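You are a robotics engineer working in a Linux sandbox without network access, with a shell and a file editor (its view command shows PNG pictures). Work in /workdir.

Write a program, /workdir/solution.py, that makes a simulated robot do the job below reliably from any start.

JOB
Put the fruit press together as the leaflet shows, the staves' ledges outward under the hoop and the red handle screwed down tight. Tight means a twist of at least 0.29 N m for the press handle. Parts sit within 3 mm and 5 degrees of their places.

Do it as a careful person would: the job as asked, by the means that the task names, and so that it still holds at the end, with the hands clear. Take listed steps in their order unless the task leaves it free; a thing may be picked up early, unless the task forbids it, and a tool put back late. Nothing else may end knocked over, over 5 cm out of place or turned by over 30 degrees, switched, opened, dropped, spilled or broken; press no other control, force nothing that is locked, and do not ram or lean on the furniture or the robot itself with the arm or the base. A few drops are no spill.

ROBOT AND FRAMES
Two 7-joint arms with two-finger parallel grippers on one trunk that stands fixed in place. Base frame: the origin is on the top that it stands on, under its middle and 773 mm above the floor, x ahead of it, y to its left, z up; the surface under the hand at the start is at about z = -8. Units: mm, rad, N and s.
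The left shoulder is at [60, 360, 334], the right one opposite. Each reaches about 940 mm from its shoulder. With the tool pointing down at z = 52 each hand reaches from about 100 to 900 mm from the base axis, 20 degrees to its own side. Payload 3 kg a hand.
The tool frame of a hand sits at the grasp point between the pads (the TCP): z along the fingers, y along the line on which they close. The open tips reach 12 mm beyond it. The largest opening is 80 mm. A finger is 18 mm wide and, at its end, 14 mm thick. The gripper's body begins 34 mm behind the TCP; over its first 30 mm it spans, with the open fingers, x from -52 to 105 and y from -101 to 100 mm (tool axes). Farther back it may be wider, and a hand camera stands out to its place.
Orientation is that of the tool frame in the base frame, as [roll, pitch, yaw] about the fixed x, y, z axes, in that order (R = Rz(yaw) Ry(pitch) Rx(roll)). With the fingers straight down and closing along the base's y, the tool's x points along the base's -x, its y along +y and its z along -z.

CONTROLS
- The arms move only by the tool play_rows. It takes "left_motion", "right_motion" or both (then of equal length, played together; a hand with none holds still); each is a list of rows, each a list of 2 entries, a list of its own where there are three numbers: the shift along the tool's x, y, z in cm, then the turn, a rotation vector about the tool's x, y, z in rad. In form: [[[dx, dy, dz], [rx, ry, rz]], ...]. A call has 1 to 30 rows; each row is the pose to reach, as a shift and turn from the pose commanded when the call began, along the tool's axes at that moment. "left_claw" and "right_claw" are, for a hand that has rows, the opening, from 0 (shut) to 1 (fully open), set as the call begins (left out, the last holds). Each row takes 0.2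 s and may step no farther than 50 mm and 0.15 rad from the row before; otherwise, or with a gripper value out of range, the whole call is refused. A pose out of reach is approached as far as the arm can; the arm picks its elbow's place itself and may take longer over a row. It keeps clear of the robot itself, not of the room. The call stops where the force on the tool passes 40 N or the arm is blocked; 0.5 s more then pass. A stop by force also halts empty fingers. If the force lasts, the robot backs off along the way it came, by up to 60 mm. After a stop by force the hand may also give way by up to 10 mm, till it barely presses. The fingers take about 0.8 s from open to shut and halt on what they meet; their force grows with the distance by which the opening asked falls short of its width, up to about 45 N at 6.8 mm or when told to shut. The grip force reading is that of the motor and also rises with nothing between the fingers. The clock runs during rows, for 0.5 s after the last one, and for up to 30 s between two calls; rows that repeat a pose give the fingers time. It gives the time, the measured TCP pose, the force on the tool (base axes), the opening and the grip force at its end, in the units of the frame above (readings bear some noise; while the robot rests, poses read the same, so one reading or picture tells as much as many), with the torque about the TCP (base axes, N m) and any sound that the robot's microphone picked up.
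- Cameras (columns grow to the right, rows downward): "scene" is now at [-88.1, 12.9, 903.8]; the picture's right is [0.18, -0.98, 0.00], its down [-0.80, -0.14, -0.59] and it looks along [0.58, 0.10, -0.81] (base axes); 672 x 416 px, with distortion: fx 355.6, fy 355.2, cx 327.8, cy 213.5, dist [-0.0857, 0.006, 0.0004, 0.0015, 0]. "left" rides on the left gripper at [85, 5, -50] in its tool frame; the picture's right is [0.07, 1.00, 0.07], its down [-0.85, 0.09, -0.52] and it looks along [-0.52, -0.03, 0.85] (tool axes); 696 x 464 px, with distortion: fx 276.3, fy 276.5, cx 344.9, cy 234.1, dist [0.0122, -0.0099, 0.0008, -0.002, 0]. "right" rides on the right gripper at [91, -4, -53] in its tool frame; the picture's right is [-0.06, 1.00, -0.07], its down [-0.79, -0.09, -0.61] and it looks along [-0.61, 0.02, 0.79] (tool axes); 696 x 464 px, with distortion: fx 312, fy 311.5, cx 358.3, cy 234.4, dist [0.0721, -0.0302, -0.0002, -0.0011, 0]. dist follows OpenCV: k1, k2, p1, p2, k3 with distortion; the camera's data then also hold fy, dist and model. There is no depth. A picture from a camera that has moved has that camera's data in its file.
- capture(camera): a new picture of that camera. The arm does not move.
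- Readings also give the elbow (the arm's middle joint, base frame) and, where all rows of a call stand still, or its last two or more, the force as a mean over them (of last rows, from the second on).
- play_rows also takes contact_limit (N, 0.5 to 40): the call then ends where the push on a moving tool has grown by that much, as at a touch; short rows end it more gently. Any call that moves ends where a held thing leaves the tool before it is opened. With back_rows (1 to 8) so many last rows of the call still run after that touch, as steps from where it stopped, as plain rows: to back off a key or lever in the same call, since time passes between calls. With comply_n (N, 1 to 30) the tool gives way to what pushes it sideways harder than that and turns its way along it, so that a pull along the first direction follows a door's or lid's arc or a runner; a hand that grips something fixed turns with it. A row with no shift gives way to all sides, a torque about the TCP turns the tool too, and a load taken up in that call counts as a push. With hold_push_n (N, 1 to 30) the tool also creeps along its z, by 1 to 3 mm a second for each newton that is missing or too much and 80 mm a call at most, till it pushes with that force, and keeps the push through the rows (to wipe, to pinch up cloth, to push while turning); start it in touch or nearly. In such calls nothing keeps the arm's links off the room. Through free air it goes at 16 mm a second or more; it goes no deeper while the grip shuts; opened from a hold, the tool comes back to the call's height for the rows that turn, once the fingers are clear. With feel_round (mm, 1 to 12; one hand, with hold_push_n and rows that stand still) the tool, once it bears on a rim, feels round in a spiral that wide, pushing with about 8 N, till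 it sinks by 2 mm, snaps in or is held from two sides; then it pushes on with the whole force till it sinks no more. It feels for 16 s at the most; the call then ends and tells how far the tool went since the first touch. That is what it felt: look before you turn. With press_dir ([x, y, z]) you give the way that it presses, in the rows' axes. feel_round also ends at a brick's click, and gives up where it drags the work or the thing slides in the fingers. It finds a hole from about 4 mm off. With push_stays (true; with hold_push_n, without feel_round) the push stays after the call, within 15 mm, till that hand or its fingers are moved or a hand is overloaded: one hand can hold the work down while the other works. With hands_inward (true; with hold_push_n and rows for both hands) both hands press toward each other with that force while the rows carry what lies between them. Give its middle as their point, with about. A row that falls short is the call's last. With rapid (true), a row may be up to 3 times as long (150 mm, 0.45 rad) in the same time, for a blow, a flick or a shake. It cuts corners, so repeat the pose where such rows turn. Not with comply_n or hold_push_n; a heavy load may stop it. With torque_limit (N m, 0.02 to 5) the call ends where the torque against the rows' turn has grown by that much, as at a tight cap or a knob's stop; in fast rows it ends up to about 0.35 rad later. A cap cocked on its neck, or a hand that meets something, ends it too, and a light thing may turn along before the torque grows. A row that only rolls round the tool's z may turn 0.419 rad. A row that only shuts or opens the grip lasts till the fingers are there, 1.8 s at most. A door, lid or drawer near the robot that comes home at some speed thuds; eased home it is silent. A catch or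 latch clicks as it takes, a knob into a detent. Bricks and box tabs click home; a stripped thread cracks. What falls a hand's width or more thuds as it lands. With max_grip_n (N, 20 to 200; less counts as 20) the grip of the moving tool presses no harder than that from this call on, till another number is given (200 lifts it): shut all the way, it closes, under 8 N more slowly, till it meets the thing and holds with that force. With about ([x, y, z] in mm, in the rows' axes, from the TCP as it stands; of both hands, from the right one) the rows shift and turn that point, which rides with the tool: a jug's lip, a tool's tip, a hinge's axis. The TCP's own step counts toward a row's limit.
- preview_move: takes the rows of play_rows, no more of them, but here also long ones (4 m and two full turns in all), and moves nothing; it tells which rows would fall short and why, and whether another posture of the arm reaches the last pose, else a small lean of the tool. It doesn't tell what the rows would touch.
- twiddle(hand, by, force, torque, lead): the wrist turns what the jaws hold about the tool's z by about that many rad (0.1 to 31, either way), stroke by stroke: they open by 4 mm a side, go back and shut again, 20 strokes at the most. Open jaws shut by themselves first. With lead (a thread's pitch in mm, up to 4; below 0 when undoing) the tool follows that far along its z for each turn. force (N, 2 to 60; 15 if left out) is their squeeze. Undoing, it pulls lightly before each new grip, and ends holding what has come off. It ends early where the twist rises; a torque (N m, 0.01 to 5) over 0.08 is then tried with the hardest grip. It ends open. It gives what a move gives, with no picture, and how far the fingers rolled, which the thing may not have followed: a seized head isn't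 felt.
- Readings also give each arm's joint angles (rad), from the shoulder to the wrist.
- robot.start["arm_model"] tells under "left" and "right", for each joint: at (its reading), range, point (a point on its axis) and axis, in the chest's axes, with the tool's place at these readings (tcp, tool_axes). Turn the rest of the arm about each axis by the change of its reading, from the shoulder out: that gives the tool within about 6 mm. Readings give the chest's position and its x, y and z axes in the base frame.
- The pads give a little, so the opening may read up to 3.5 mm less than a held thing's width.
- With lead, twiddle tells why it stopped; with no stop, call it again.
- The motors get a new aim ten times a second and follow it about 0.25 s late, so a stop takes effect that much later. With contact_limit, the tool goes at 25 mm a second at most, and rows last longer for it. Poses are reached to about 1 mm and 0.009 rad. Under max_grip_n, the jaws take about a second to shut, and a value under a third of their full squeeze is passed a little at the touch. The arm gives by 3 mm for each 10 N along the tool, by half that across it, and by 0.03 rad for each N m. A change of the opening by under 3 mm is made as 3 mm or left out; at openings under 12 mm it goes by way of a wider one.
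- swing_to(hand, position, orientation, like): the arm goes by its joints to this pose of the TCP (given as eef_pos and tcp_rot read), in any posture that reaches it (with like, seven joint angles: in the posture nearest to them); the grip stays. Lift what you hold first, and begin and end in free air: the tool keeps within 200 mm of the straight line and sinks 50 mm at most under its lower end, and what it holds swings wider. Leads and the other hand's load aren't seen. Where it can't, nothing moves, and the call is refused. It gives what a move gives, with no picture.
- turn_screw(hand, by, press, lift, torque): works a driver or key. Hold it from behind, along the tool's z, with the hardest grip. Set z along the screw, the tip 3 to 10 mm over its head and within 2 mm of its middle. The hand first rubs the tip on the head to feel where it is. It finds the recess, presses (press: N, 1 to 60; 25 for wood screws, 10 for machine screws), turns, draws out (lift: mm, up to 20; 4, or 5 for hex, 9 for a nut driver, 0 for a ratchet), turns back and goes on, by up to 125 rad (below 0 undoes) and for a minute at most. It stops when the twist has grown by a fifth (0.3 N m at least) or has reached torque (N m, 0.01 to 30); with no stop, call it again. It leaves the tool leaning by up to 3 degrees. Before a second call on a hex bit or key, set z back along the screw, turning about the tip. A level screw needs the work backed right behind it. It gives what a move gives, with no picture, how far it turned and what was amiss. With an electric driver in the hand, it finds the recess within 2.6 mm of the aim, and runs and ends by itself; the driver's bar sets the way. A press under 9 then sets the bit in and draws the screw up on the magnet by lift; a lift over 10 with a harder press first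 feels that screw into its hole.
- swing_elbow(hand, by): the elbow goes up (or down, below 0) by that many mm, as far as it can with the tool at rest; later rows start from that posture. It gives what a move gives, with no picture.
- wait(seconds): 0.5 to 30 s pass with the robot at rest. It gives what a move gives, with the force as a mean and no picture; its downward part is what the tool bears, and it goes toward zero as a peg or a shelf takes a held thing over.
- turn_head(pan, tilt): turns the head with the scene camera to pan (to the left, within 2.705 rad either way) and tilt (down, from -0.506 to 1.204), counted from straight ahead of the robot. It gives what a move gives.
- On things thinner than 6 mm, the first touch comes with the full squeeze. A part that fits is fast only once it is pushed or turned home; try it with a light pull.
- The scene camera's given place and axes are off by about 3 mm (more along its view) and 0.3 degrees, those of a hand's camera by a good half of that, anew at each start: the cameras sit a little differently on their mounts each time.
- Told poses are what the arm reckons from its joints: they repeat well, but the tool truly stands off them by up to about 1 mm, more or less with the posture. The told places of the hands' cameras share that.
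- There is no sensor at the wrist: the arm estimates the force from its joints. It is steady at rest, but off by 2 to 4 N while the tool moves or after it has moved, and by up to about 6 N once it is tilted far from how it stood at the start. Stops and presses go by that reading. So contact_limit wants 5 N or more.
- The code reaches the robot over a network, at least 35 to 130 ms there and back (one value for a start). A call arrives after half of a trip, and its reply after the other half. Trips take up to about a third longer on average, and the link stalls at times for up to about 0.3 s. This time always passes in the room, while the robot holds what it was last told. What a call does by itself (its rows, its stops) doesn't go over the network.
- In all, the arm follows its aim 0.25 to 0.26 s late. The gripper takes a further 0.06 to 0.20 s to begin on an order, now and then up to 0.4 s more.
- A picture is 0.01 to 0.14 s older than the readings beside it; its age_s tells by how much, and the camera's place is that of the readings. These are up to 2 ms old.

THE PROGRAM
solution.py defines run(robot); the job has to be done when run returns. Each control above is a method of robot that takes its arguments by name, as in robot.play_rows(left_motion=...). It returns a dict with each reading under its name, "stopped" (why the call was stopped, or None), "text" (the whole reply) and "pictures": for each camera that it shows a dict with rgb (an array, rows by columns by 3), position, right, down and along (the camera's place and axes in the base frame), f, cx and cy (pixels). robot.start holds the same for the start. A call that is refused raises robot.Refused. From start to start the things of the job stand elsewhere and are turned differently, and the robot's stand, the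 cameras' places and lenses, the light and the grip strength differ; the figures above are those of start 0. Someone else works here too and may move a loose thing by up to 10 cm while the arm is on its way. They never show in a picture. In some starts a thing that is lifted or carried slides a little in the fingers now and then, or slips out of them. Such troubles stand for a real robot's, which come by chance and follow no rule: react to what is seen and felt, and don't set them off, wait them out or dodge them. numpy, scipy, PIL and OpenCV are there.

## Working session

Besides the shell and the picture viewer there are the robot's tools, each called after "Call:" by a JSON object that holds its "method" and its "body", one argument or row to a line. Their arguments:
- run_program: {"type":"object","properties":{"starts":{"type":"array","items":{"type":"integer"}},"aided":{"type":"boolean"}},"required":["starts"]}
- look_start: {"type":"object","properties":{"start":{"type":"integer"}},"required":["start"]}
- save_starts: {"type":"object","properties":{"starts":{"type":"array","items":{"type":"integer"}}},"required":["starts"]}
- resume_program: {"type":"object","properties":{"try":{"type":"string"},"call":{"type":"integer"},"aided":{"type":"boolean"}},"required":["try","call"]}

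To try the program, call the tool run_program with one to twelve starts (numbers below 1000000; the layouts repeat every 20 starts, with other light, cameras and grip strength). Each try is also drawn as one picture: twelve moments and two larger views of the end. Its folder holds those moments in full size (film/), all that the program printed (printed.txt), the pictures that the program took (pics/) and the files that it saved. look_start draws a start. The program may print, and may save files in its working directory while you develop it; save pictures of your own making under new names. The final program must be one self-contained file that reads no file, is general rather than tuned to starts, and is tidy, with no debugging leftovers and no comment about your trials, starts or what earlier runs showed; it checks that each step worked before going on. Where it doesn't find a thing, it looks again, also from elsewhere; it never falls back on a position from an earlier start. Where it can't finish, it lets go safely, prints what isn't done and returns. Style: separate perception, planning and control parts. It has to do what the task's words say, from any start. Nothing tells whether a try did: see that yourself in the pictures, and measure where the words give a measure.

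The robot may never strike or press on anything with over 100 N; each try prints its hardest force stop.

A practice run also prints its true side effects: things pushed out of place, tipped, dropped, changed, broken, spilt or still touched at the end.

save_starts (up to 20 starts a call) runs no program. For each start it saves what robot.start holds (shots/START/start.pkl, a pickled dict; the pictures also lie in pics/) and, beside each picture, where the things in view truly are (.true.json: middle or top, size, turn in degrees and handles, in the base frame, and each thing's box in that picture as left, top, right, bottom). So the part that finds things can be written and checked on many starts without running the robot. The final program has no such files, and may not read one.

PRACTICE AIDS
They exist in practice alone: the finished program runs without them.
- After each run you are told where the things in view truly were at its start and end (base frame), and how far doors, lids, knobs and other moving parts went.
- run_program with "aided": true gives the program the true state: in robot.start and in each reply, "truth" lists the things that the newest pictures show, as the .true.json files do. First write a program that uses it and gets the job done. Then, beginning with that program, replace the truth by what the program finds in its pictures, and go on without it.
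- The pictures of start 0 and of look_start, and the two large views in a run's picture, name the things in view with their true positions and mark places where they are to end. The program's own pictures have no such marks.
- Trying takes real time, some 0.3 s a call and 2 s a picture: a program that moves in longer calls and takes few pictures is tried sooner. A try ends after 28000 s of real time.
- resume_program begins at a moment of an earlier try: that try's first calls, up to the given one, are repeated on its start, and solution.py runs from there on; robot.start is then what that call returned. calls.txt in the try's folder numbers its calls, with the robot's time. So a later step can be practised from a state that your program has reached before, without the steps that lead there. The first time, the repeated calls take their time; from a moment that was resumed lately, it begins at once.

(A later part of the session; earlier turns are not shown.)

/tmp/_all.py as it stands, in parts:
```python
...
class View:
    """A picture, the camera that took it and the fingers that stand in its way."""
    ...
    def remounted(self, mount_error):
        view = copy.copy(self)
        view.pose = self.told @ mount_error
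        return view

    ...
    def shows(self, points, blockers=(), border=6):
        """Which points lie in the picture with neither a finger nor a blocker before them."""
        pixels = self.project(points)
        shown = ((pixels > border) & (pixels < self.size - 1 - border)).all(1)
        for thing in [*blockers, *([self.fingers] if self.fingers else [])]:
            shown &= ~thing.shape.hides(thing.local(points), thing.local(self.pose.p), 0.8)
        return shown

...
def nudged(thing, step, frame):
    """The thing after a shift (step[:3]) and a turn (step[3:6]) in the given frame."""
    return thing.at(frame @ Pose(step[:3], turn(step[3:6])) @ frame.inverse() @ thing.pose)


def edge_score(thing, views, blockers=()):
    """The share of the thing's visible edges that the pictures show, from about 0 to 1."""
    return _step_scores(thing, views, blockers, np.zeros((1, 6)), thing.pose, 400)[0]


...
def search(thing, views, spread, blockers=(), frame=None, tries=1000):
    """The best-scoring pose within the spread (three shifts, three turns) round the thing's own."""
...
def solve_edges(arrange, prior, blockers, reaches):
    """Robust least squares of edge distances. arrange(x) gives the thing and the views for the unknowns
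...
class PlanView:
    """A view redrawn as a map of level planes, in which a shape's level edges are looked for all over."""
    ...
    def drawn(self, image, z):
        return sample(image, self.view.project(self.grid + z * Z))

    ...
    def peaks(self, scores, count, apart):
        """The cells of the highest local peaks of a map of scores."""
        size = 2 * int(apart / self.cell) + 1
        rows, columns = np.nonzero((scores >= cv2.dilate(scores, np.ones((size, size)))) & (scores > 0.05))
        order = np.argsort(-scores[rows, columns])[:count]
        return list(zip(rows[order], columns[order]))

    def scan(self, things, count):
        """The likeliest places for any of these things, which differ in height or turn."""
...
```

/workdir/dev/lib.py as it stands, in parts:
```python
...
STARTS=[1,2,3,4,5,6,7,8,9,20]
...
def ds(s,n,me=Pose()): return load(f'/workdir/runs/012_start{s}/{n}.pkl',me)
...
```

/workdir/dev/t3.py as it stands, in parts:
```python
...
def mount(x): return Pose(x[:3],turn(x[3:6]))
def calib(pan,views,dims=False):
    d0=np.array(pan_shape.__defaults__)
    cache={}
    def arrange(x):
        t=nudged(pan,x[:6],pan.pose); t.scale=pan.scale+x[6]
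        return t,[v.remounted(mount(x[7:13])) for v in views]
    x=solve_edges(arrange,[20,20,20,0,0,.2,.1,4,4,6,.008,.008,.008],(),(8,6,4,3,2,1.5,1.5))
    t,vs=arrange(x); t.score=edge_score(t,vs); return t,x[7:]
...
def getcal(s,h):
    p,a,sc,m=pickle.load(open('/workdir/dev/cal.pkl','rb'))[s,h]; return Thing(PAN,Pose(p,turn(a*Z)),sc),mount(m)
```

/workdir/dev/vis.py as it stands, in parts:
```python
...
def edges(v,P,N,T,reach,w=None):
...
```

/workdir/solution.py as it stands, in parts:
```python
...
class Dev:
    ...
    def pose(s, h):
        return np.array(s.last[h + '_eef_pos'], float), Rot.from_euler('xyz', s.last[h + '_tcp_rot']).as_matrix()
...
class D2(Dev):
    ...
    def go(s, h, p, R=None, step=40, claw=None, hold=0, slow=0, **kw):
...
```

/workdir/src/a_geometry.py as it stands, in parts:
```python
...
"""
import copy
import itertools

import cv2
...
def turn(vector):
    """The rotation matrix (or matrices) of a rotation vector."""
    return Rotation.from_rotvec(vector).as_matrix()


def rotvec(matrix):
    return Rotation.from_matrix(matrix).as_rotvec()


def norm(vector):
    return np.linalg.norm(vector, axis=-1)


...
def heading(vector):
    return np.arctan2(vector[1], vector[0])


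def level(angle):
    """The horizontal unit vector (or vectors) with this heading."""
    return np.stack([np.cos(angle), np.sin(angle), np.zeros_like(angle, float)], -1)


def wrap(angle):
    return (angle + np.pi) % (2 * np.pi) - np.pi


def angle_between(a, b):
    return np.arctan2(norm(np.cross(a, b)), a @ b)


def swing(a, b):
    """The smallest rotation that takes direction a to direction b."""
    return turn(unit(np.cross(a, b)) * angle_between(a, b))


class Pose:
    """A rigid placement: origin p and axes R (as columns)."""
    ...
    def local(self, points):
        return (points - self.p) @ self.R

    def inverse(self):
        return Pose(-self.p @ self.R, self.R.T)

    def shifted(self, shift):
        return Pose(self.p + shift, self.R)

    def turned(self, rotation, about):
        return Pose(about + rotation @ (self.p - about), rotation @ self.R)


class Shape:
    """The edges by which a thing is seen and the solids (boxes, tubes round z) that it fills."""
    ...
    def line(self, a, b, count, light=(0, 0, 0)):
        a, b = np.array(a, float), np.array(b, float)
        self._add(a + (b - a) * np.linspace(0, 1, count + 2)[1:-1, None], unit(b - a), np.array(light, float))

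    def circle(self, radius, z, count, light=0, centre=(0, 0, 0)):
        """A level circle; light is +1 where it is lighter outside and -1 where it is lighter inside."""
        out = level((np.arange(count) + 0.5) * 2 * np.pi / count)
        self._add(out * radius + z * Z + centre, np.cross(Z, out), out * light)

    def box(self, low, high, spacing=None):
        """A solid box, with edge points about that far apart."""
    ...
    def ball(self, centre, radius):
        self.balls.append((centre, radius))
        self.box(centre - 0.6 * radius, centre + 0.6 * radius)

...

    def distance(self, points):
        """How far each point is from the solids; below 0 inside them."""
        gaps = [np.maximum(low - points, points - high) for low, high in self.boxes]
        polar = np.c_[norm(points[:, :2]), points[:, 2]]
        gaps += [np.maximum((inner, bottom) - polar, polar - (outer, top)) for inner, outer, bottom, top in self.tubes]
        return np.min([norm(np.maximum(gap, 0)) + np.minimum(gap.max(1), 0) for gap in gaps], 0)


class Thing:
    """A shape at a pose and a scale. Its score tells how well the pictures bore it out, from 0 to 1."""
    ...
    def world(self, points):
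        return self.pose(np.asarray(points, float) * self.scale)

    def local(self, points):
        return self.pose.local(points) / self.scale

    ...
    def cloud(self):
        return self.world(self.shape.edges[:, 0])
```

View /workdir/v/a.png

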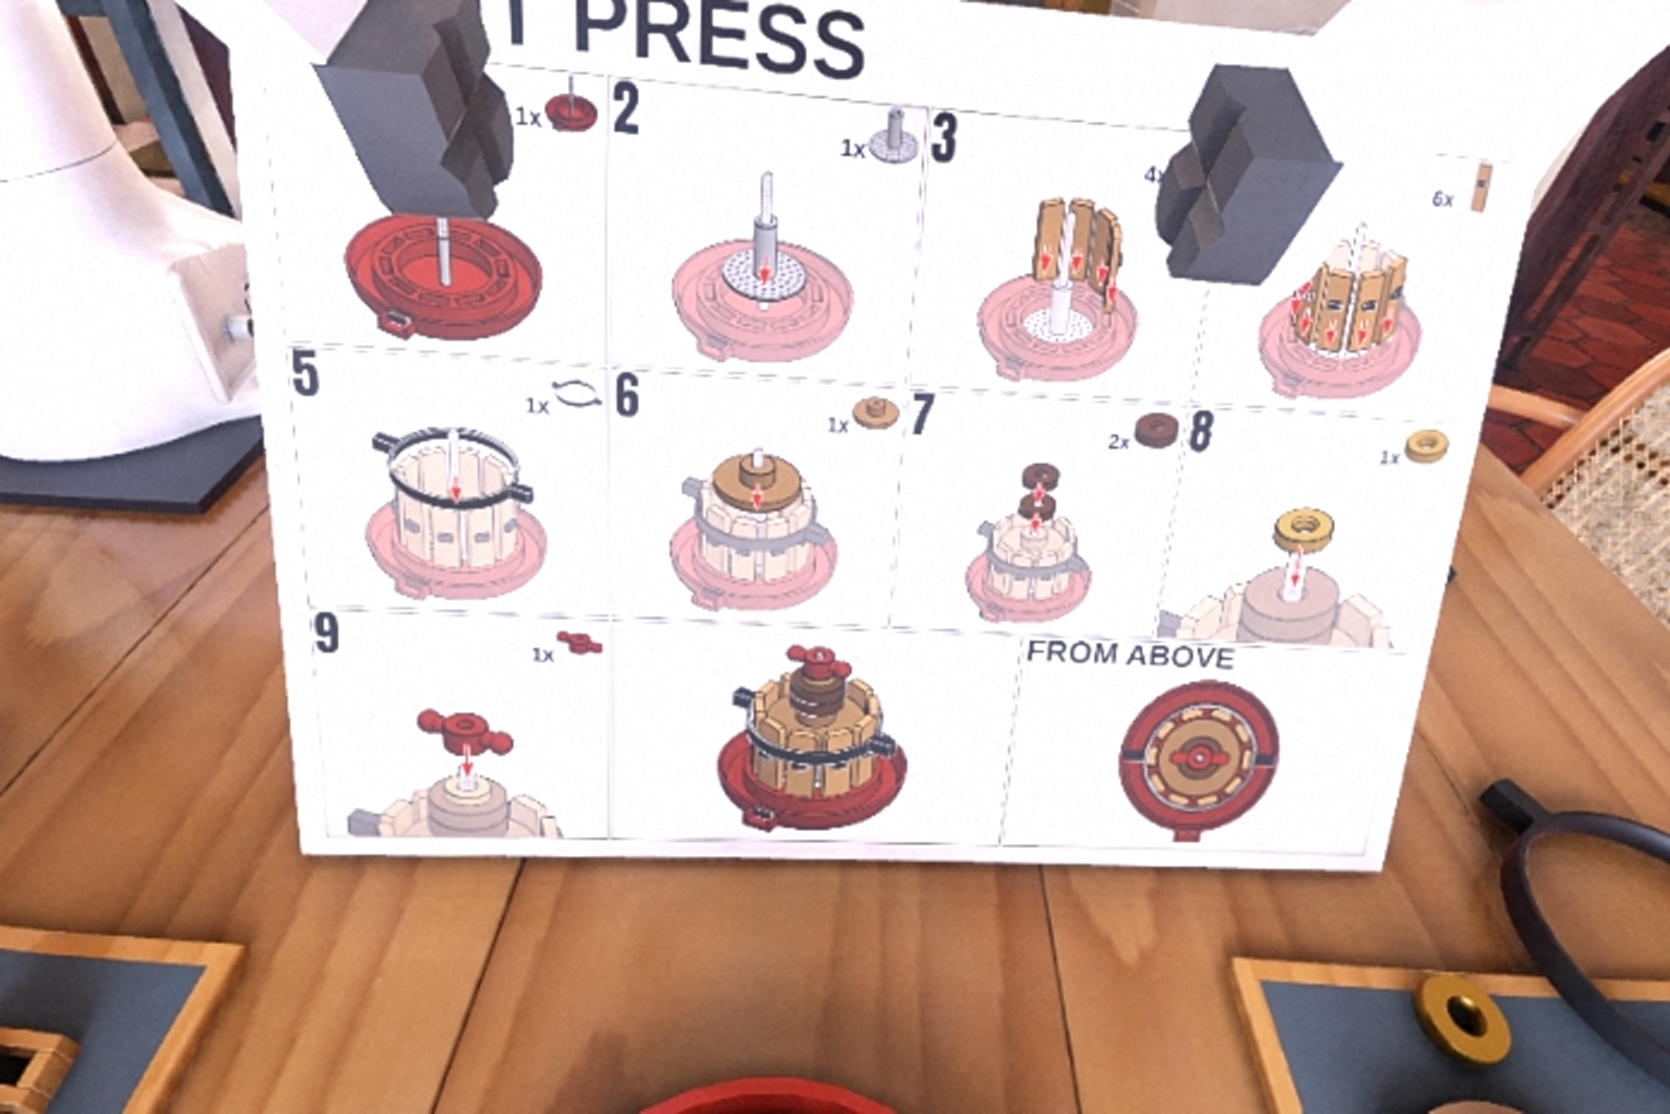

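```bash
cd /workdir/src; cat > b_shapes.py <<'E'
# The parts at scale 1, each with z up from its underside. The pan's x points to the spout, a stave's x
# to its ledge, the hoop's x to a lug and the handle's x along a wing.
FLOOR, RING_TOP, SPINDLE_TOP = 12.0, 30.0, 161.0
SLOTS, SLOT_RADIUS = 10, 52.0
LEDGE_TOP = 60.0
MAT = 8.0
THREAD_PITCH = 1.5


def slot_frame(index):
    """Where a stave stands in the pan, counted to the left from the spout."""
    axes = turn((index + 0.5) * 2 * np.pi / SLOTS * Z)
    return Pose(SLOT_RADIUS * axes[:, 0] + FLOOR * Z, axes)


def pan_shape():
    pan = Shape("pan", SPINDLE_TOP, 100.0)
    for index, side in itertools.product(range(SLOTS), (-1, 1)):
        slot, z = slot_frame(index), RING_TOP - FLOOR
        pan.line(slot([4.82 * side, -13.3, z]), slot([4.82 * side, 13.3, z]), 5, side * slot.x)
        pan.line(slot([-4.82, 13.3 * side, z]), slot([4.82, 13.3 * side, z]), 2, side * slot.y)
    pan.circle(41.9, RING_TOP, 40, 1)
    pan.circle(64.0, RING_TOP, 70, -1)
    pan.circle(83.8, 28, 70, 1)
    pan.circle(87.9, 28, 70)
    for y in (-14.6, -11.3, 11.3, 14.6):
        pan.line((88, y, 23.3), (100, y, 23.3), 4)
        pan.line((100, y, 10.4), (100, y, 23.3), 2)
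    pan.line((100, -14, 10.4), (100, 14, 10.4), 6)
    for tube in ((0, 87.9, 0, FLOOR), (41.9, 64, 0, RING_TOP), (83.8, 87.9, 0, 28), (0, 5, 0, SPINDLE_TOP)):
        pan.tube(*tube)
    return pan


def stave_shape(ht=4.4, hw=12.95, H=90.0, tw=11.1, lw=7.0, lx=9.6, l0=52.6, l1=59.5):
    stave = Shape("stave", 90.0, 15.0)
    stave.box((-ht, -hw, 0), (ht, hw, H - 5))
    stave.box((-ht, -tw, 0), (ht, tw, H))
    stave.box((0, -lw, l0), (lx, lw, l1))
    for side in (-1, 1):
        for z in (0, H):
            stave.line((side * ht, -tw, z), (side * ht, tw, z), 10)
        for x in (-ht, ht):
            stave.line((x, side * hw, 1), (x, side * hw, H - 4), 22)
        stave.line((-ht, side * tw, H), (ht, side * tw, H), 2)
        for x in (ht, lx):
            stave.line((x, side * lw, l0), (x, side * lw, l1), 1, side * Y)
        for z in (l0, l1):
            stave.line((ht, side * lw, z), (lx, side * lw, z), 1, side * Y)
    for x in (ht, lx):
        stave.line((x, -lw, l0), (x, lw, l0), 4, -Z)
    stave.line((ht, -lw, l1), (ht, lw, l1), 4, Z)
    return stave


def round_shape(name, hole, *steps):
    """A part that goes on the spindle: its hole's radius, then radius, bottom and top of each step."""
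    part = Shape(name, steps[-1][2], steps[0][0])
    for radius, bottom, top in steps:
        part.tube(hole, radius, bottom, top, int(16 + radius))
    part.circle(hole, steps[0][1], 16)
    part.circle(hole, part.height, 16)
    return part


def drain_shape(hole=5.65, r=40.0, h=4.0, r2=10.75, H=62.0):
    return round_shape("drain plate", hole, (r, 0, h), (r2, h, H))


def plate_shape(hole=5.6, r=45.0, b=2.8, h=11.8, r2=17.8, H=30.0):
    return round_shape("pressing plate", hole, (r, b, h), (r2, h, H))


def block_shape(hole=7.4, r=24.55, h=14.0):
    return round_shape("block", hole, (r, 0, h))


def washer_shape(hole=6.7, r=14.5, h=7.5):
    return round_shape("washer", hole, (r, 0, h))


def handle_shape(hole=5.25, r=13.65, h=18.0, bx=24.9, bz=10.7, br=7.7):
    handle = round_shape("handle", hole, (r, 0, h))
    handle.radius = bx + br
    for side in (-1, 1):
        handle.ball(np.array([side * bx, 0, bz]), br)
    handle.box((-bx, -5, bz - 5), (bx, 5, bz + 5))
    return handle


def hoop_shape(ri=59.7, ro=62.4, h=14.0, lx=83.8, lw=5.9, l0=0.6, l1=13.0):
    hoop = Shape("hoop", h, lx)
    hoop.tube(ri, ro, 0, h, 70)
    for z in (0, h):
        hoop.circle(ri, z, 70)
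    for side in (-1, 1):
        hoop.box((side * (ro - 1), -lw, l0), (side * lx, lw, l1), 3)
    return hoop


def finger_shape(opening):
    """The two fingers in the tool frame."""
    fingers = Shape("fingers")
    for side in (-1, 1):
        inner = side * opening / 2
        for half_width, thickness, back, front in ((9, 14, -6, 12), (10, 21, -20, -6), (11, 27, -36, -20)):
            fingers.box((-half_width, inner, back), (half_width, inner + side * thickness, front))
    return fingers


def hand_shape(opening):
    """Fingers, palm, connector, camera and wrist in the tool frame."""
    hand = finger_shape(opening)
    hand.box((-24, -101, -100), (24, 101, -34))
    hand.box((-52, -18, -100), (0, 18, -42))
    hand.box((0, -30, -100), (108, 30, -42))
    hand.tube(0, 55, -260, -100)
    return hand


PAN, STAVE, HOOP, HANDLE = pan_shape(), stave_shape(), hoop_shape(), handle_shape()
DRAIN, PLATE, BLOCK, WASHER = drain_shape(), plate_shape(), block_shape(), washer_shape()


E
python3 - <<'E'
s=open('a_geometry.py').read()
s=s.replace('''    def distance(self, points):
        """How far each point''','''    @functools.cached_property
    def cloud(self):
        """Points a few mm apart all over the solids."""
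        def ticks(a, b):
            return np.linspace(a, b, int((b - a) / 7) + 2)
        points = [list(itertools.product(*map(ticks, low, high))) for low, high in self.boxes]
        for inner, outer, bottom, top in self.tubes:
            points += [r * level(ticks(0, 2 * np.pi * r) / r) + z * Z
                       for r in ticks(max(inner, 1), outer) for z in ticks(bottom, top)]
        return np.concatenate(points)

    def distance(self, points):
        """How far each point''')
s=s.replace("return self.world(self.shape.edges[:, 0])","return self.world(self.shape.cloud)").replace("import copy\n","import copy\nimport functools\n")
open('a_geometry.py','w').write(s)
E
cat > d_finding.py <<'E'
# ======================================================================================================
# Perception: finding the things of the job
# ======================================================================================================

def find_pan(view, centre, table, scales):
    """The pan's rough pose in one picture, to within a whole number of slots, or None."""
    guesses = [Thing(PAN, Pose(table * Z, turn(k * np.pi / 20 * Z)), s) for k in range(4) for s in scales]
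    found = PlanView(view, centre, 300).scan(guesses, 1)
    return found[0] if found and found[0].score > 0.3 else None


def turned_to_spout(pan, views, blockers=()):
    """Of the ten turns that show the same slots, the one that also shows the spout."""
    turns = [pan.at(pan.pose @ Pose(R=turn(k * 2 * np.pi / SLOTS * Z))) for k in range(SLOTS)]
    return max(turns, key=lambda thing: edge_score(thing, views, blockers))


def calibrate(pan, views, scale_doubt):
    """The pan's pose and scale, and how the camera truly sits on the hand, from views from several sides."""
    def mount_error(x):
        return Pose(x[7:10], turn(x[10:]))

    def arrange(x):
        moved = nudged(pan, x, pan.pose)
        moved.scale += x[6]
        return moved, [view.remounted(mount_error(x)) for view in views]

    prior = [20, 20, 20, 0, 0, 0.2, scale_doubt, 4, 4, 6, 0.008, 0.008, 0.008]
    solution = solve_edges(arrange, prior, (), (8, 6, 4, 3, 2, 1.5, 1.5))
    fitted, corrected = arrange(solution)
    fitted = turned_to_spout(fitted, corrected)
    fitted.score = edge_score(fitted, corrected)
    return fitted, mount_error(solution)


def ledge_darkness(stave, views, blockers=()):
    """How much darker than the wood the ledge is where it is best seen, from 0 to 1."""
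    probes = stave.world([[9.5, -3, 57], [9.5, 3, 57], [4.5, -10, 60], [4.5, 10, 60], [4.5, 0, 72], [4.5, 0, 82]])
    reds = [view.colours(probes)[:, 0] + 1 for view in views
            if stave.local(view.pose.p)[0] > 15 and view.shows(probes[:2], blockers).all()]
    return max([1 - red[:2].max() / np.sort(red[2:])[1] for red in reds], default=0)


def find_standing_staves(views, pan, centre, half_size, blockers):
    """Upright staves whose ledges face the cameras: each dark spot is tried as a ledge."""
    foot = pan.pose.p[2] + MAT * pan.scale
    tried, found = [], []
    for view in views:
        plan = PlanView(view, centre, half_size)
        red = plan.drawn(view.toned, foot + (LEDGE_TOP - 2) * pan.scale)[..., 0]
        disc = cv2.getStructuringElement(cv2.MORPH_ELLIPSE, (15, 15))
        dark = cv2.morphologyEx(cv2.GaussianBlur(red, (0, 0), 1.2), cv2.MORPH_BLACKHAT, disc) / 100
        for cell in plan.peaks(cv2.GaussianBlur(dark, (0, 0), 2) * (cv2.erode(red, disc) > 0), 45, 8):
            spot = plan.grid[cell] + foot * Z
            if norm((spot - pan.pose.p)[:2]) > 95 * pan.scale and all(norm(spot - other) > 3 for other in tried):
                tried.append(spot)
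                guess = Thing(STAVE, Pose(spot - 7 * X), pan.scale)
                guess = search(guess, views, (5, 4, 2, 0, 0, 0.9), blockers, Pose(spot), 400)
                if guess.score > 0.25 and ledge_darkness(guess, views) > 0.45:
                    found.append(guess)
    staves = []
    for guess in sorted(found, key=lambda stave: -stave.score):
        if all(norm(guess.middle - stave.middle) > 12 for stave in staves):
            stave = refine(guess, views, (3, 3, 3, 0, 0, 0.2), [*blockers, *staves])
            if stave.score > 0.42:
                staves.append(stave)
    return staves


def has_own_colour(thing, views):
    """Tells the red handle from the yellow washer, whose tops are much alike in shape."""
    if thing.shape not in (HANDLE, WASHER):
        return True
    probes = thing.world(10 * level(np.arange(8) * np.pi / 4) + thing.shape.height * Z)
    colours = np.concatenate([view.colours(probes)[view.shows(probes)] for view in views])
    if not len(colours):
        return False
    red, green, blue = np.median(colours, 0)
    yellow = green - blue > 0.27 * (red - blue)
    return min(green, blue) < 0.75 * red and yellow == (thing.shape is WASHER)


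def find_flat_parts(shape, plans, pan, blockers):
    """The parts of this shape that lie about level on the table or the mat, the likeliest first."""
    views = [plan.view for plan in plans]
    turns = np.arange(12) * np.pi / 12 if shape in (HOOP, HANDLE) else [0.0]
    guesses = [Thing(shape, Pose((pan.pose.p[2] + 6) * Z, turn(a * Z)), pan.scale) for a in turns]
    spots = sorted((spot for plan in plans for spot in plan.scan(guesses, 6)), key=lambda spot: -spot.score)
    tried, found = [], []
    for spot in spots:
        free = norm((spot.pose.p - pan.pose.p)[:2]) > 90
        if free and len(tried) < 6 and all(norm(spot.pose.p - other) > 10 for other in tried):
            tried.append(spot.pose.p)
            part = fit(spot, views, (8, 8, 8, 0.25, 0.25, 0.2 * (len(turns) > 1)), blockers)
            if part.score > 0.42 and has_own_colour(part, views):
                found.append(part)
    found.sort(key=lambda part: -part.score)
    return [a for k, a in enumerate(found) if all(norm(a.middle - b.middle) > shape.radius for b in found[:k])]


def fit_held(thing, view, tool, blockers=()):
    """Where a held thing is. It can slide along the pads and swivel between them."""
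    held = fit(thing, [view], (2, 1.5, 2, 0.03, 0.06, 0.06), blockers, tool, 400)
    slid = fit(thing, [view], (8, 2, 10, 0.05, 0.35, 0.1), blockers, tool, 2500)
    return slid if slid.score > held.score + 0.04 else held


E
cat > e_planning.py <<'E'
# ======================================================================================================
# Planning
# ======================================================================================================

STAVE_LEAN = 0.16  # the hand leans outward so that its connector passes the spindle
STAVE_GRIP_DEPTH = 12.0
FINGERTIP = 12.0


def assembly_order():
    """The leaflet's steps: each part's shape and its seat in the pan's frame."""
    heights = FLOOR + np.cumsum([0] + [shape.height for shape in (DRAIN, PLATE, BLOCK, BLOCK, WASHER)])
    stack = [(shape, Pose(z * Z)) for shape, z in zip((DRAIN, PLATE, BLOCK, BLOCK, WASHER, HANDLE), heights)]
    staves = [(STAVE, slot_frame(index)) for index in range(3, 3 + SLOTS)]
    hoop = (HOOP, Pose((FLOOR + LEDGE_TOP) * Z, turn(np.pi / 2 * Z)))
    return [stack[0], *staves, hoop, *stack[1:]]


def seated(shape, seat, pan):
    return Thing(shape, Pose(pan.world(seat.p), pan.pose.R @ seat.R), pan.scale)


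def tool_axes(facing, lean=0.0):
    """Fingers down, the camera on the side with this heading, the hand leaning toward that side."""
    return turn(facing * Z) @ turn(lean * Y) @ np.diag([1.0, -1.0, -1.0])


def facing_of(axes):
    return heading(swing(axes[:, 2], -Z) @ axes[:, 0])


class Grasp:
    """A tool pose on a thing, the thing's width there and the opening on the way in."""

    def __init__(self, pose, width, opening):
        self.pose, self.width, self.opening = pose, width, opening


def grasps_on(thing):
    """The ways to hold an upright thing from which it can be put on the press."""
    shape, scale = thing.shape, thing.scale
    if shape is STAVE:
        tips = shape.height * scale - STAVE_GRIP_DEPTH
        holds, width = [(0 * X, tool_axes(0, STAVE_LEAN))], 26 * scale
    elif shape is HOOP:
        tips = 2.0
        holds, width = [(74 * scale * level(a), tool_axes(a)) for a in (0.0, np.pi)], 12 * scale
    else:
        _, radius, bottom, top = shape.tubes[-1]
        tips = max(bottom * scale + 1.5, top * scale - 17)
        facings = (0.0, np.pi) if shape is HANDLE else np.arange(24) * np.pi / 12
        holds, width = [(0 * X, tool_axes(a)) for a in facings], 2 * radius * scale
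    return [Grasp(thing.pose @ Pose(at + (tips + FINGERTIP) * Z, axes), width, width + spare)
            for at, axes in holds for spare in (16, 9)]


def clearance(grasp, obstacles):
    """The least distance between the open hand and the obstacles."""
    points = np.concatenate([thing.cloud for thing in obstacles])
    return hand_shape(grasp.opening).distance(grasp.pose.local(points)).min()


def grasp_cost(grasp, obstacles, easy_facing, failed):
    """Low for a grasp that is clear of other things, easy on the wrist and unlike those that failed."""
    tight = max(0.0, 7 - clearance(grasp, obstacles))
    tried = sum(norm(grasp.pose.p - pose.p) < 10 and abs(grasp.pose.y @ pose.y) > 0.85 for pose in failed)
    awkward = abs(wrap(facing_of(grasp.pose.R) - easy_facing))
    return 0.15 * tight ** 2 + awkward + 2 * tried - 0.1 * (grasp.opening - grasp.width)


def carried_to(tool, held, seat):
    """The tool pose that brings the held thing to the seat; round things keep their turn."""
    if held.shape in (STAVE, HOOP):
        return seat @ held.pose.inverse() @ tool
    return tool.turned(swing(held.pose.z, seat.z), held.pose.p).shifted(seat.p - held.pose.p)


def way_round(start, goal, post, keep):
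    """Level waypoints from start to goal that stay so far from an upright post."""
    a, b = (start - post) * (1, 1, 0), (goal - post) * (1, 1, 0)
    nearest = a + (b - a) * np.clip(-(a @ (b - a)) / (norm(b - a) ** 2 + 1e-9), 0, 1)
    if norm(nearest) > min(keep, norm(a), norm(b)) - 5:
        return []
    sweep = wrap(heading(b) - heading(a))
    first, last = (np.arccos(min(1.0, keep / norm(end))) for end in (a, b))
    return list(post + keep * level(heading(a) + np.sign(sweep) * np.linspace(first, abs(sweep) - last, 5)))


E
cat > f_control.py <<'E'
# ======================================================================================================
# Control
# ======================================================================================================

class Trouble(Exception):
    """A step did not work out as planned."""


def steps_between(a, b, stride, twist=0.14):
    """Evenly spaced poses after a and up to b."""
    rotation = rotvec(a.R.T @ b.R)
    count = int(max(1, np.ceil(norm(b.p - a.p) / stride - 1e-6), np.ceil(norm(rotation) / twist - 1e-6)))
    return [Pose(a.p + (b.p - a.p) * t, a.R @ turn(rotation * t)) for t in np.arange(1, count + 1) / count]


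class Arm:
    """One arm with its gripper and camera."""

    def __init__(self, robot, name):
        self.robot, self.name = robot, name
        self.side = 1 if name == "left" else -1
        self.shoulder = np.array([60.0, 360.0 * self.side, 334.0])
        self._read(robot.start)
        self.aim = self.pose  # the pose last commanded, from which rows are counted
        self.held_width = None
        self.mount_error = Pose()
        self.mount = self.pose.inverse() @ View(robot.start["pictures"][name]).pose

    def _read(self, reply):
        def value(key):
            return np.array(reply[f"{self.name}_{key}"], float)
        self.pose = Pose(value("eef_pos"), Rotation.from_euler("xyz", value("tcp_rot")).as_matrix())
        self.force, self.torque, self.joints = value("contact_force"), value("torque"), value("joint angles")
        self.width = float(value("width"))

    def _play(self, poses, opening=None, **options):
        rows = [self.aim.inverse() @ pose for pose in poses]
        options[f"{self.name}_motion"] = [[(row.p / 10).tolist(), rotvec(row.R).tolist()] for row in rows]
        if opening is not None:
            options[f"{self.name}_claw"] = float(np.clip(opening / 80, 0, 1))
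        reply = self.robot.play_rows(**options)
        self._read(reply)
        self.aim = poses[-1]
        if reply["stopped"] or not self.is_at(self.aim, 1.6, 0.02):
            self.aim = self.pose
        if self.held_width and self.width < 0.6 * self.held_width:
            self.held_width = None
            raise Trouble("it slipped out of the fingers")
        return reply["stopped"]

    def is_at(self, pose, distance, angle):
        return norm(self.pose.p - pose.p) < distance and norm(rotvec(self.pose.R.T @ pose.R)) < angle

    def _follow(self, poses, opening=None):
        """Moves through free air along closely spaced poses."""
        while poses:
            poses = steps_between(self.aim, poses[0], 45) + poses[1:]
            part, poses = poses[:20], poses[20:]
            stopped = self._play(part, opening)
            if stopped or not self.is_at(part[-1], 25, 0.25):
                raise Trouble(f"the {self.name} arm fell short: {stopped or 'out of reach'}")

    def move(self, goal, stride=25.0, opening=None):
        """A straight move through free air."""
        for _ in range(3):
            self._follow(steps_between(self.aim, goal, stride) + [goal], opening)
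            if self.is_at(goal, 1.6, 0.02):
                return
        raise Trouble(f"the {self.name} hand does not get to its goal")

    def touch(self, goal, force=6.0, stride=3.0):
        """A slow straight move that ends where it meets something. Tells how far it fell short."""
        self._play((steps_between(self.aim, goal, stride) + [goal])[:30], contact_limit=force)
        return norm(self.pose.p - goal.p)

    def rise(self, height):
        if self.pose.p[2] < height - 2:
            self._follow(steps_between(self.aim, self.aim.shifted((height - self.aim.p[2]) * Z), 20))

    def _easiest_facing(self, place):
        """The facing at which the wrist is in the middle of its range."""
        return heading(place - self.shoulder) + self.side * 0.75 * np.pi

    def travel(self, goal, height, via=(), opening=None):
        """Up to a safe height, across and down to the goal, turning the way that the wrist allows."""
        start = self.aim
        guess = heading(start.p - self.shoulder) + self.side * np.pi - self.joints[6]
        first = guess + wrap(facing_of(start.R) - guess)
        last = self._easiest_facing(goal.p) + wrap(facing_of(goal.R) - self._easiest_facing(goal.p))
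        leans = [rotvec(tool_axes(a).T @ pose.R) for a, pose in ((first, start), (last, goal))]
        corners = np.array([start.p, *via, goal.p])
        corners[:, 2] = np.maximum(corners[:, 2], height)
        gone = np.r_[0, np.cumsum(norm(np.diff(corners, axis=0)) + 1e-6)]
        count = int(max(gone[-1] / 40, (abs(last - first) + norm(leans[1] - leans[0])) / 0.138)) + 1
        poses = steps_between(start, Pose(corners[0], start.R), 25)
        for t in np.arange(count + 1) / count:
            axes = tool_axes(first + (last - first) * t) @ turn(leans[0] + (leans[1] - leans[0]) * t)
            poses.append(Pose([np.interp(t * gone[-1], gone, column) for column in corners.T], axes))
        self._follow(poses + poses[-1:], opening)
        self.move(goal)

    def straighten(self):
        """Brings the elbow back up after it has swung aside. Only in free air."""
        if abs(self.joints[2]) > 0.7 or abs(self.joints[4]) > 0.9:
            azimuth, easiest = heading(self.pose.p - self.shoulder), self._easiest_facing(self.pose.p)
            wrist = self.side * np.pi / 4 - wrap(facing_of(self.pose.R) - easiest)
            try:
                self._read(self.robot.swing_to(
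                    hand=self.name, position=self.pose.p.tolist(), like=[azimuth, -0.2, 0, 2.4, 0, 0.9, wrist],
                    orientation=Rotation.from_matrix(self.pose.R).as_euler("xyz").tolist()))
            except self.robot.Refused:
                return
            self.aim = self.pose

    def grip(self, width):
        """Shuts the fingers on a thing of this width."""
        self._play([self.aim], 0)
        if not width - 4.5 < self.width < width + 2:
            raise Trouble(f"the fingers shut to {self.width:.0f} mm, not to {width:.0f} mm")
        self.held_width = self.width

    def open(self, opening):
        self.held_width = None
        self._play([self.aim], opening)

    def roll(self, angle, sink=0.0, stride=0.4, **options):
        """Turns about the tool's axis, clockwise from above, while sinking along it."""
        goal = self.aim @ Pose(sink * Z, turn(angle * Z))
        return self._play(steps_between(self.aim, goal, 10, stride), **options)

    def feel_for_hole(self, radius):
        self._play([self.aim] * 5, hold_push_n=8, feel_round=radius)
        self.aim = self.pose

    def look(self):
        picture = self.robot.capture(camera=self.name)["pictures"][self.name]
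        return View(picture, Thing(finger_shape(self.width), self.pose), self.mount_error)

    def viewpoint(self, target, facing, slant, distance):
        """The tool pose from which the camera sees the target from that side, slant and distance."""
        sight = self.mount.R @ (0, -0.12, 1)
        axes = tool_axes(facing, slant - np.arctan2(-sight[0], sight[2]))
        eye = target + distance * (np.sin(slant) * level(facing) + np.cos(slant) * Z)
        return Pose(eye - axes @ self.mount.p, axes)


E
cat > g_job.py <<'E'
# ======================================================================================================
# The job
# ======================================================================================================

TIGHT = 0.29


class Job:
    """Builds the press step by step. The right hand sets the staves, the left one everything else."""

    def __init__(self, robot):
        self.robot = robot
        self.left, self.right = Arm(robot, "left"), Arm(robot, "right")
        self.arm = self.left
        self.pans = {}  # the pan as each arm's camera has it
        self.to_do, self.done = assembly_order(), []
        self.loose, self.survey_views, self.failed_grasps = [], [], []

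    # ---- what is where

    @property
    def pan(self):
        return self.pans[self.arm]

    @property
    def press(self):
        return [self.pan, *(seated(shape, seat, self.pan) for shape, seat in self.done)]

    @property
    def safe_height(self):
        return self.pan.top[2] + 45

    def look_at(self, target, facing, slant, distance):
        height = self.safe_height if self.arm in self.pans else 230
        self.arm.travel(self.arm.viewpoint(target, self.arm.side * facing, slant, distance), height, opening=80)
        return self.arm.look()

    def use(self, arm):
        """Makes this the working arm, with the other one out of the way and the pan measured."""
        self.park(self.left if arm is self.right else self.right)
        self.arm = arm
        if arm not in self.pans:
            self.measure_pan()

    @staticmethod
    def park(arm):
        home = Pose((470, 500 * arm.side, 330), tool_axes(arm.side * np.pi / 2))
        if not arm.is_at(home, 20, 0.2):
            arm.travel(home, 290)
            arm.straighten()

    def measure_pan(self):
        other = next(iter(self.pans.values()), None)
        scales = [other.scale] if other else np.arange(0.88, 1.08, 0.035)
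        for x, y in ((520, 0), (560, 180), (560, -180), (700, 0)):
            spot = other.pose.p if other else np.array([x, y, -5.0])
            views = [self.look_at(spot, 1.57, 0.0, 420)]
            pan = find_pan(views[0], spot, spot[2], scales)
            if pan:
                views += [self.look_at(pan.world(RING_TOP * Z), *where) for where in
                          ((3.0, 0.05, 250), (1.57, 0.75, 250), (0.1, 0.45, 215), (0.1, 0.1, 400))]
                pan, self.arm.mount_error = calibrate(pan, views, 0.003 if other else 0.1)
                if pan.score > 0.6:
                    self.pans[self.arm] = pan
                    return
        raise Trouble("the pan is not to be seen")

    def track_pan(self, view, held=()):
        """Brings the pan's pose up to date from a picture."""
        pan = fit(self.pan, [view], (5, 5, 0, 0, 0, 0.08), [*self.press[1:], *held], tries=400)
        if pan.score < 0.4:
            raise Trouble("the pan is not where it was")
        self.pans[self.arm] = pan

    def wanted(self, shape):
        return sum(other is shape for other, _ in self.to_do)

    def survey(self, shape):
        """Looks over the working arm's side of the table, from more places as long as no such part is seen."""
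        self.loose = [thing for thing in self.loose if (thing.shape is STAVE) != (shape is STAVE)]
        for shift in ((0, 0), (130, 0), (-90, 0), (0, 150), (60, -150)):
            centre = self.pan.pose.p + (shift[0], (300 + shift[1]) * self.arm.side, 0)
            if shape is STAVE:
                views = [self.look_at(centre + (-30, 0, 50), facing, 0.72, 350) for facing in (0.45, -0.1)]
                found = find_standing_staves(views, self.pan, centre, 290, self.press)
            else:
                views = [self.look_at(centre + (x, 40, 0), 0.5, slant, 380) for x, slant in ((-50, 0.1), (60, 0.3))]
                plans = [PlanView(view, centre, 380) for view in views]
                found = [part for kind in (DRAIN, HOOP, PLATE, BLOCK, WASHER, HANDLE) if self.wanted(kind)
                         for part in find_flat_parts(kind, plans, self.pan, self.press)[:self.wanted(kind)]]
            if any(thing.shape is shape for thing in found):
                self.loose, self.survey_views = self.loose + found, views
                return
        raise Trouble("it is not to be seen")

    # ---- picking up

    def others(self, thing):
        return self.press + [other for other in self.loose if other is not thing]

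    def best_grasp(self, thing, obstacles):
        costs = [(grasp_cost(grasp, obstacles, 0.6 * self.arm.side, self.failed_grasps), grasp)
                 for grasp in grasps_on(thing)]
        return min(costs, key=lambda pair: pair[0])

    def pick(self, shape):
        """Takes a loose part of this shape and tells its pose in the tool frame."""
        arm = self.arm
        if not any(thing.shape is shape for thing in self.loose):
            self.survey(shape)
        thing = min((thing for thing in self.loose if thing.shape is shape),
                    key=lambda thing: self.best_grasp(thing, self.others(thing))[0] - thing.pose.p[0] / 25)
        obstacles = self.others(thing)
        grasp = self.best_grasp(thing, obstacles)[1]
        arm.travel(grasp.pose.shifted(-28 * grasp.pose.z), self.safe_height, opening=grasp.opening)
        self.loose.remove(thing)
        thing = self.look_closely(thing, obstacles)
        grasp = min((g for g in grasps_on(thing) if g.opening == grasp.opening),
                    key=lambda g: angle_between(g.pose.x, grasp.pose.x))
        arm.move(grasp.pose.shifted(-21 * grasp.pose.z))
        self.failed_grasps.append(grasp.pose)
        if arm.touch(grasp.pose, 7, 4) > 2.5:
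            raise Trouble("the fingers met something on the way down")
        arm.grip(grasp.width)
        self.failed_grasps.pop()
        return arm.pose.inverse() @ thing.pose

    def look_closely(self, thing, obstacles):
        view = self.arm.look()
        tilt = 0 if thing.shape is STAVE else 0.15
        spread = (5, 5, 2, tilt, tilt, 0.15 * (thing.shape in (STAVE, HOOP, HANDLE)))
        near = fit(thing, [view], spread, obstacles)
        if near.score < 0.4:
            raise Trouble("it is not where it was")
        if norm(near.top - thing.top) < 3:
            near = refine(near, [view, *self.survey_views], spread, obstacles, reaches=(2, 1.5))
        return near

    # ---- putting in place

    def held(self, shape, in_hand):
        return Thing(shape, self.arm.pose @ in_hand, self.pan.scale)

    def check_hold(self, shape, in_hand):
        """Looks at the held part and the pan together, and tells the part's pose in the tool frame."""
        view = self.arm.look()
        held = fit_held(self.held(shape, in_hand), view, self.arm.pose)
        if held.score < 0.35:
            raise Trouble("it is not seen between the fingers")
        self.track_pan(view, [held])
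        return self.arm.pose.inverse() @ held.pose

    def over_seat(self, shape, seat, in_hand, z):
        """The tool pose that holds the part over its seat with its underside at z."""
        goal = seated(shape, seat, self.pan).pose
        return carried_to(self.arm.pose, self.held(shape, in_hand), goal.shifted((z - goal.p[2]) * Z))

    def check_seated(self, shape, seat):
        view = self.arm.look()
        goal = seated(shape, seat, self.pan)
        self.track_pan(view, [goal])
        goal = seated(shape, seat, self.pan)
        turning = 1.6 if shape is HANDLE else 0.1 * (shape in (STAVE, HOOP))
        part = fit(goal.at(goal.pose.shifted(3 * Z)), [view], (1, 1, 6, 0.04, 0.04, turning), self.press)
        if part.score < 0.35 or norm(part.middle - goal.middle) > 2.5:
            print("NOT SEATED", part.score, part.middle - goal.middle)

    def set_stave(self, seat):
        arm, ring = self.arm, self.pan.world(RING_TOP * Z)[2]
        in_hand = self.pick(STAVE)
        high = self.over_seat(STAVE, seat, in_hand, ring + 88)
        arm.travel(high, high.p[2], way_round(arm.pose.p, high.p, self.pan.pose.p, 75))
        in_hand = self.check_hold(STAVE, in_hand)
        nudges = (0, 0, 0.5, -0.5, 0.25, -0.25, 0.9, -0.9, 0, 1.3, -1.3, 0.6, -0.6)
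        for nudge in nudges:
            arm.move(self.over_seat(STAVE, seat, in_hand, ring + 5), 20)
            in_hand = self.check_hold(STAVE, in_hand)
            aim = seat @ Pose(nudge * X)
            arm.move(self.over_seat(STAVE, aim, in_hand, ring + 2.5))
            arm.touch(self.over_seat(STAVE, aim, in_hand, ring - 4.5), 6, 1.5)
            if self.held(STAVE, in_hand).pose.p[2] < ring - 3:
                break
            arm.rise(arm.pose.p[2] + 4)
        else:
            raise Trouble("it does not go into its slot")
        arm.open(arm.width + 10)
        arm.move(arm.aim.shifted(15 * Z))
        self.check_seated(STAVE, seat)

    def set_hoop(self, seat):
        arm, tops = self.arm, self.pan.world((FLOOR + STAVE.height) * Z)[2]
        in_hand = self.pick(HOOP)
        if in_hand.x[0] < 0:
            in_hand = in_hand @ Pose(R=turn(np.pi * Z))
        high = self.over_seat(HOOP, seat, in_hand, self.pan.top[2] + 30)
        arm.travel(high, high.p[2])
        in_hand = self.check_hold(HOOP, in_hand)
        ledges = self.pan.world(seat.p)[2]
        for nudge in (0 * X, 0 * X, X, -X, Y, -Y):
            arm.move(self.over_seat(HOOP, seat, in_hand, tops + 8), 15)
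            in_hand = self.check_hold(HOOP, in_hand)
            arm.move(self.over_seat(HOOP, seat.shifted(nudge), in_hand, tops + 4))
            if arm.touch(self.over_seat(HOOP, seat.shifted(nudge), in_hand, ledges + 0.5)) < 6:
                break
        else:
            raise Trouble("it does not go over the staves")
        arm.open(arm.width + 14)
        arm.move(arm.aim.shifted(70 * Z))
        self.check_seated(HOOP, seat)

    def thread(self, shape, seat):
        """Takes a part and lowers it onto the spindle as far as it or the hand can go."""
        arm, tip = self.arm, self.pan.top[2]
        in_hand = self.pick(shape)
        high = self.over_seat(shape, seat, in_hand, tip + 22)
        high = high.turned(turn(wrap(0.6 - facing_of(high.R)) * Z), self.pan.pose.p)
        arm.travel(high, high.p[2])
        for attempt in range(4):
            in_hand = self.check_hold(shape, in_hand)
            above = self.over_seat(shape, seat, in_hand, tip + 3)
            arm.move(above)
            depth = min(tip + 2.5 - self.pan.world(seat.p)[2], above.p[2] - (tip - 30))
            down = above.shifted(-depth * Z)
            if depth - arm.touch(down, 6, 4) < 9 and attempt:
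                arm.feel_for_hole(4)
                arm.touch(arm.aim.shifted((down.p[2] - arm.aim.p[2]) * Z), 6, 4)
            if above.p[2] - arm.pose.p[2] >= 9:
                return in_hand
            arm.move(above.shifted(15 * Z))
        raise Trouble("it does not go onto the spindle")

    def stack(self, shape, seat):
        arm = self.arm
        self.thread(shape, seat)
        arm.open(arm.width + 14)
        arm.rise(self.pan.top[2] + 25)
        self.check_seated(shape, seat)

    def screw_handle(self, seat):
        arm = self.arm
        self.thread(HANDLE, seat)
        half = np.pi - 1e-4
        for _ in range(20):
            arm.open(80)
            arm.roll(-half)
            arm.grip(2 * HANDLE.tubes[0][1] * self.pan.scale)
            if any(arm.roll(half / 4, THREAD_PITCH / 8, 0.2, torque_limit=0.4) or arm.torque[2] > 0.3 for _ in range(4)):
                break
        arm._play([arm.aim.shifted(-6 * Z)] * 2)
        for _ in range(25):
            arm.roll(0.04, 0, 0.02)
            if arm.torque[2] > 0.7:
                break
        arm.open(80)
        arm.rise(self.pan.top[2] + 25)
        self.check_seated(HANDLE, seat)

    # ---- the whole

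    def step(self, shape, seat):
        self.use(self.right if shape is STAVE else self.left)
        if shape is STAVE:
            self.set_stave(seat)
        elif shape is HOOP:
            self.set_hoop(seat)
        elif shape is HANDLE:
            self.screw_handle(seat)
        else:
            self.stack(shape, seat)

    def recover(self, shape):
        self.arm.look()
        if self.arm.held_width:
            raise Trouble("stuck")
        self.arm.open(self.arm.width + 10)
        self.arm.rise(self.safe_height)
        self.survey(shape)

    def build(self):
        while self.to_do:
            shape, seat = self.to_do[0]
            for _ in range(3):
                try:
                    self.step(shape, seat)
                    break
                except (Trouble, self.robot.Refused) as trouble:
                    print(f"{shape.name}: {trouble}")
                    self.recover(shape)
            else:
                raise Trouble("it failed again and again")
            self.done.append(self.to_do.pop(0))


def run(robot):
    job = Job(robot)
    try:
        job.build()
    except (Trouble, robot.Refused) as trouble:
        print(f"Stopped: {trouble}. Not done:", ", ".join(shape.name for shape, _ in job.to_do))
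    job.park(job.arm)
E
cat > z_dev.py <<'E'


# ---------------------------------------------------------------- development wrapper
import pickle, sys, traceback, time as _time
np.set_printoptions(precision=2, suppress=True, linewidth=200)
_LOG = {'calls': [], 'fits': [], 'views': {}}
_TXT = []
def _say(*a):
    _TXT.append('[%d] ' % len(_LOG['calls']) + ' '.join(str(x) for x in a))
_print = print
def print(*a):
    _say('PRINT', *a); _print('[%d]' % len(_LOG['calls']), *a)
def _strip(o):
    o = dict(o); o['pictures'] = {k: {a: b for a, b in p.items() if a != 'rgb'} for k, p in o.get('pictures', {}).items()}; return o
class _Proxy:
    def __init__(s, r): s._r = r; s.start = r.start; s.Refused = r.Refused; _LOG['start'] = _strip(r.start)
    def __getattr__(s, name):
        def call(**kw):
            try: o = getattr(s._r, name)(**kw)
            except s.Refused as e:
                _LOG['calls'].append((name, kw, {'refused': str(e)})); _say('REFUSED', name, e); raise
            _LOG['calls'].append((name, kw, _strip(o)))
            if name == 'capture':
                cv2.imwrite('c%04d.png' % len(_LOG['calls']), o['pictures'][kw['camera']]['rgb'][:, :, ::-1]); _say('capture', kw['camera'])
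            else:
                h = kw.get('hand') or ('left' if 'left_motion' in kw else 'right')
                _say('  ', name[:5], h[0], len(kw.get(h + '_motion', [])), {k[-9:]: round(v, 2) for k, v in kw.items() if isinstance(v, (int, float))}, 't=%.0f' % o['clock'], o[h + '_eef_pos'], o[h + '_tcp_rot'], 'F', o[h + '_contact_force'], 'Tz', o[h + '_torque'][2], 'w', o[h + '_width'], o[h + '_finger_force'], 'q', np.round(o[h + '_joint angles'], 1).tolist(), (o['stopped'] or '')[:110])
            return o
        return call
_look = Arm.look
def _look2(s):
    v = _look(s); v.n = len(_LOG['calls']); _LOG['views'][v.n] = (s.name, s.pose.p, s.pose.R, s.width, s.mount_error.p, s.mount_error.R); return v
Arm.look = _look2
def _t(t): return (t.shape.name, t.pose.p, t.pose.R, t.scale, float(t.score))
_refine = refine
def refine(thing, views, prior, blockers=(), *a, **k):
    r = _refine(thing, views, prior, blockers, *a, **k); f = sys._getframe(1)
    if f.f_code.co_name == 'fit': f = f.f_back
    _LOG['fits'].append((len(_LOG['calls']), f.f_code.co_name, [v.n for v in views], _t(thing), _t(r), [_t(b) for b in blockers]))
    if not f.f_code.co_name.startswith('find') or r.score > .4:
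        _say('fit', f.f_code.co_name, r.shape.name, '%.2f' % r.score, r.pose.p, 'moved', r.pose.p - thing.pose.p, 'tilt %.1f yaw %.1f' % (np.degrees(r.tilt), np.degrees(heading(r.pose.x))))
    return r
_calibrate = calibrate
def calibrate(*a):
    p, m = _calibrate(*a); _say('CAL', p.pose.p, '%.4f %.2f %.1f' % (p.scale, p.score, np.degrees(heading(p.pose.x))), m.p, rotvec(m.R) * 1000); return p, m
_step = Job.step
def _step2(s, shape, seat):
    _say('STEP', len(s.done), shape.name); _LOG['job'] = len(s.done); return _step(s, shape, seat)
Job.step = _step2
_run = run
def run(robot):
    t0 = _time.time()
    try: _run(_Proxy(robot))
    except Exception: _say(traceback.format_exc()); _print(traceback.format_exc()[-600:])
    finally:
        pickle.dump(_LOG, open('log.pkl', 'wb')); open('log.txt', 'w').write('\n'.join(_TXT) + '\n')
        _print('last step', _LOG.get('job'), 'calls', len(_LOG['calls']), 'real %.0f' % (_time.time() - t0))
E
cat > ../dev/build.sh <<'E'
#!/bin/sh
cd /workdir
if [ "$1" = final ]; then cat src/[a-y]_*.py > solution.py; else cat src/[a-z]_*.py > solution.py; fi
python3 -c "import solution" && wc -l solution.py
E
chmod +x ../dev/build.sh; ../dev/build.sh
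```

```text
1273 solution.py
```

```bash
cd /workdir/dev; sed -i 's/    d0=np.array(pan_shape.__defaults__)//' t3.py; cat > t10.py <<'E'
from t3 import *
for s in STARTS:
    pan,m=getcal(s,'right'); V=[ds(s,f'st{k}',m) for k in range(2)]; t0=time.time()
    F=find_standing_staves(V,pan,pan.pose.p+[0,-300,0],290,[pan]); T=[t['centre'] for t in V[0].truth if 'stave' in t['name']]
    print(s,len(F),' '.join('%.2f%s'%(f.score,'' if norm(np.array(T)-f.middle).min()<5 else '!!') for f in F),'%.1f'%(time.time()-t0))
    pan,m=getcal(s,'left'); V=[ds(s,f'pa{k}',m) for k in range(2)]; t0=time.time(); PV=[PlanView(v,pan.pose.p+[0,300,0],380) for v in V]
    print('    ',[(sh.name[:5],[round(float(t.score),2) for t in find_flat_parts(sh,PV,pan,[pan])]) for sh in (DRAIN,HOOP,PLATE,BLOCK,WASHER,HANDLE)],'%.1f'%(time.time()-t0))
E
python3 t10.py
```

```text
1 10 0.81 0.81 0.83 0.75 0.74 0.74 0.75 0.70 0.65 0.49 2.1
     [('drain', [0.76]), ('hoop', [0.6]), ('press', [0.79]), ('block', [0.73, 0.73]), ('washe', [0.72]), ('handl', [0.67])] 4.2
2 9 0.75 0.73 0.72 0.78 0.65 0.67 0.50 0.54 0.49 2.0
     [('drain', [0.74]), ('hoop', [0.69]), ('press', [0.79]), ('block', [0.75, 0.73]), ('washe', [0.75]), ('handl', [0.67])] 4.1
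3 10 0.84!! 0.83 0.81 0.80 0.76 0.79 0.71 0.68 0.61 0.59 2.1
     [('drain', [0.73]), ('hoop', [0.52]), ('press', [0.78]), ('block', [0.76, 0.75]), ('washe', [0.79]), ('handl', [0.63])] 4.8
4 10 0.82 0.82 0.76 0.84 0.73 0.74 0.74 0.73 0.54 0.51 2.0
     [('drain', [0.76]), ('hoop', [0.73]), ('press', [0.74]), ('block', [0.78, 0.78]), ('washe', [0.79]), ('handl', [0.71])] 3.6
5 10 0.85 0.82 0.82 0.80 0.78 0.77 0.75 0.74 0.71 0.66 2.2
     [('drain', [0.67]), ('hoop', [0.67]), ('press', [0.76]), ('block', [0.74, 0.73, 0.43]), ('washe', [0.74]), ('handl', [0.7])] 4.2
6 8 0.86 0.81 0.78 0.64 0.66 0.71 0.48 0.48 2.1
     [('drain', [0.79]), ('hoop', [0.55]), ('press', [0.78]), ('block', [0.79, 0.78]), ('washe', [0.75]), ('handl', [0.65])] 4.2
7 9 0.82 0.81 0.75 0.73 0.72!! 0.70!! 0.60 0.49 0.53 2.4
     [('drain', [0.82]), ('hoop', [0.63]), ('press', [0.71]), ('block', [0.77, 0.77]), ('washe', [0.85, 0.45]), ('handl', [0.55, 0.45])] 5.2
8 10 0.86 0.81 0.71 0.68 0.56 0.61 0.58 0.55 0.71 0.53 2.1
     [('drain', [0.76]), ('hoop', [0.73]), ('press', [0.73]), ('block', [0.8, 0.76]), ('washe', [0.85]), ('handl', [0.74])] 4.3
9 10 0.82 0.78 0.77 0.75 0.74 0.69 0.65 0.65 0.44 0.48 2.2
     [('drain', [0.75]), ('hoop', [0.68]), ('press', [0.77]), ('block', [0.76, 0.74]), ('washe', [0.83]), ('handl', [0.65])] 4.2
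20 10 0.82 0.78 0.78 0.73 0.69 0.70 0.66 0.62 0.51 0.51 2.1
     [('drain', [0.72]), ('hoop', [0.67]), ('press', [0.74]), ('block', [0.72, 0.61, 0.48]), ('washe', [0.86]), ('handl', [0.64])] 5.1
```

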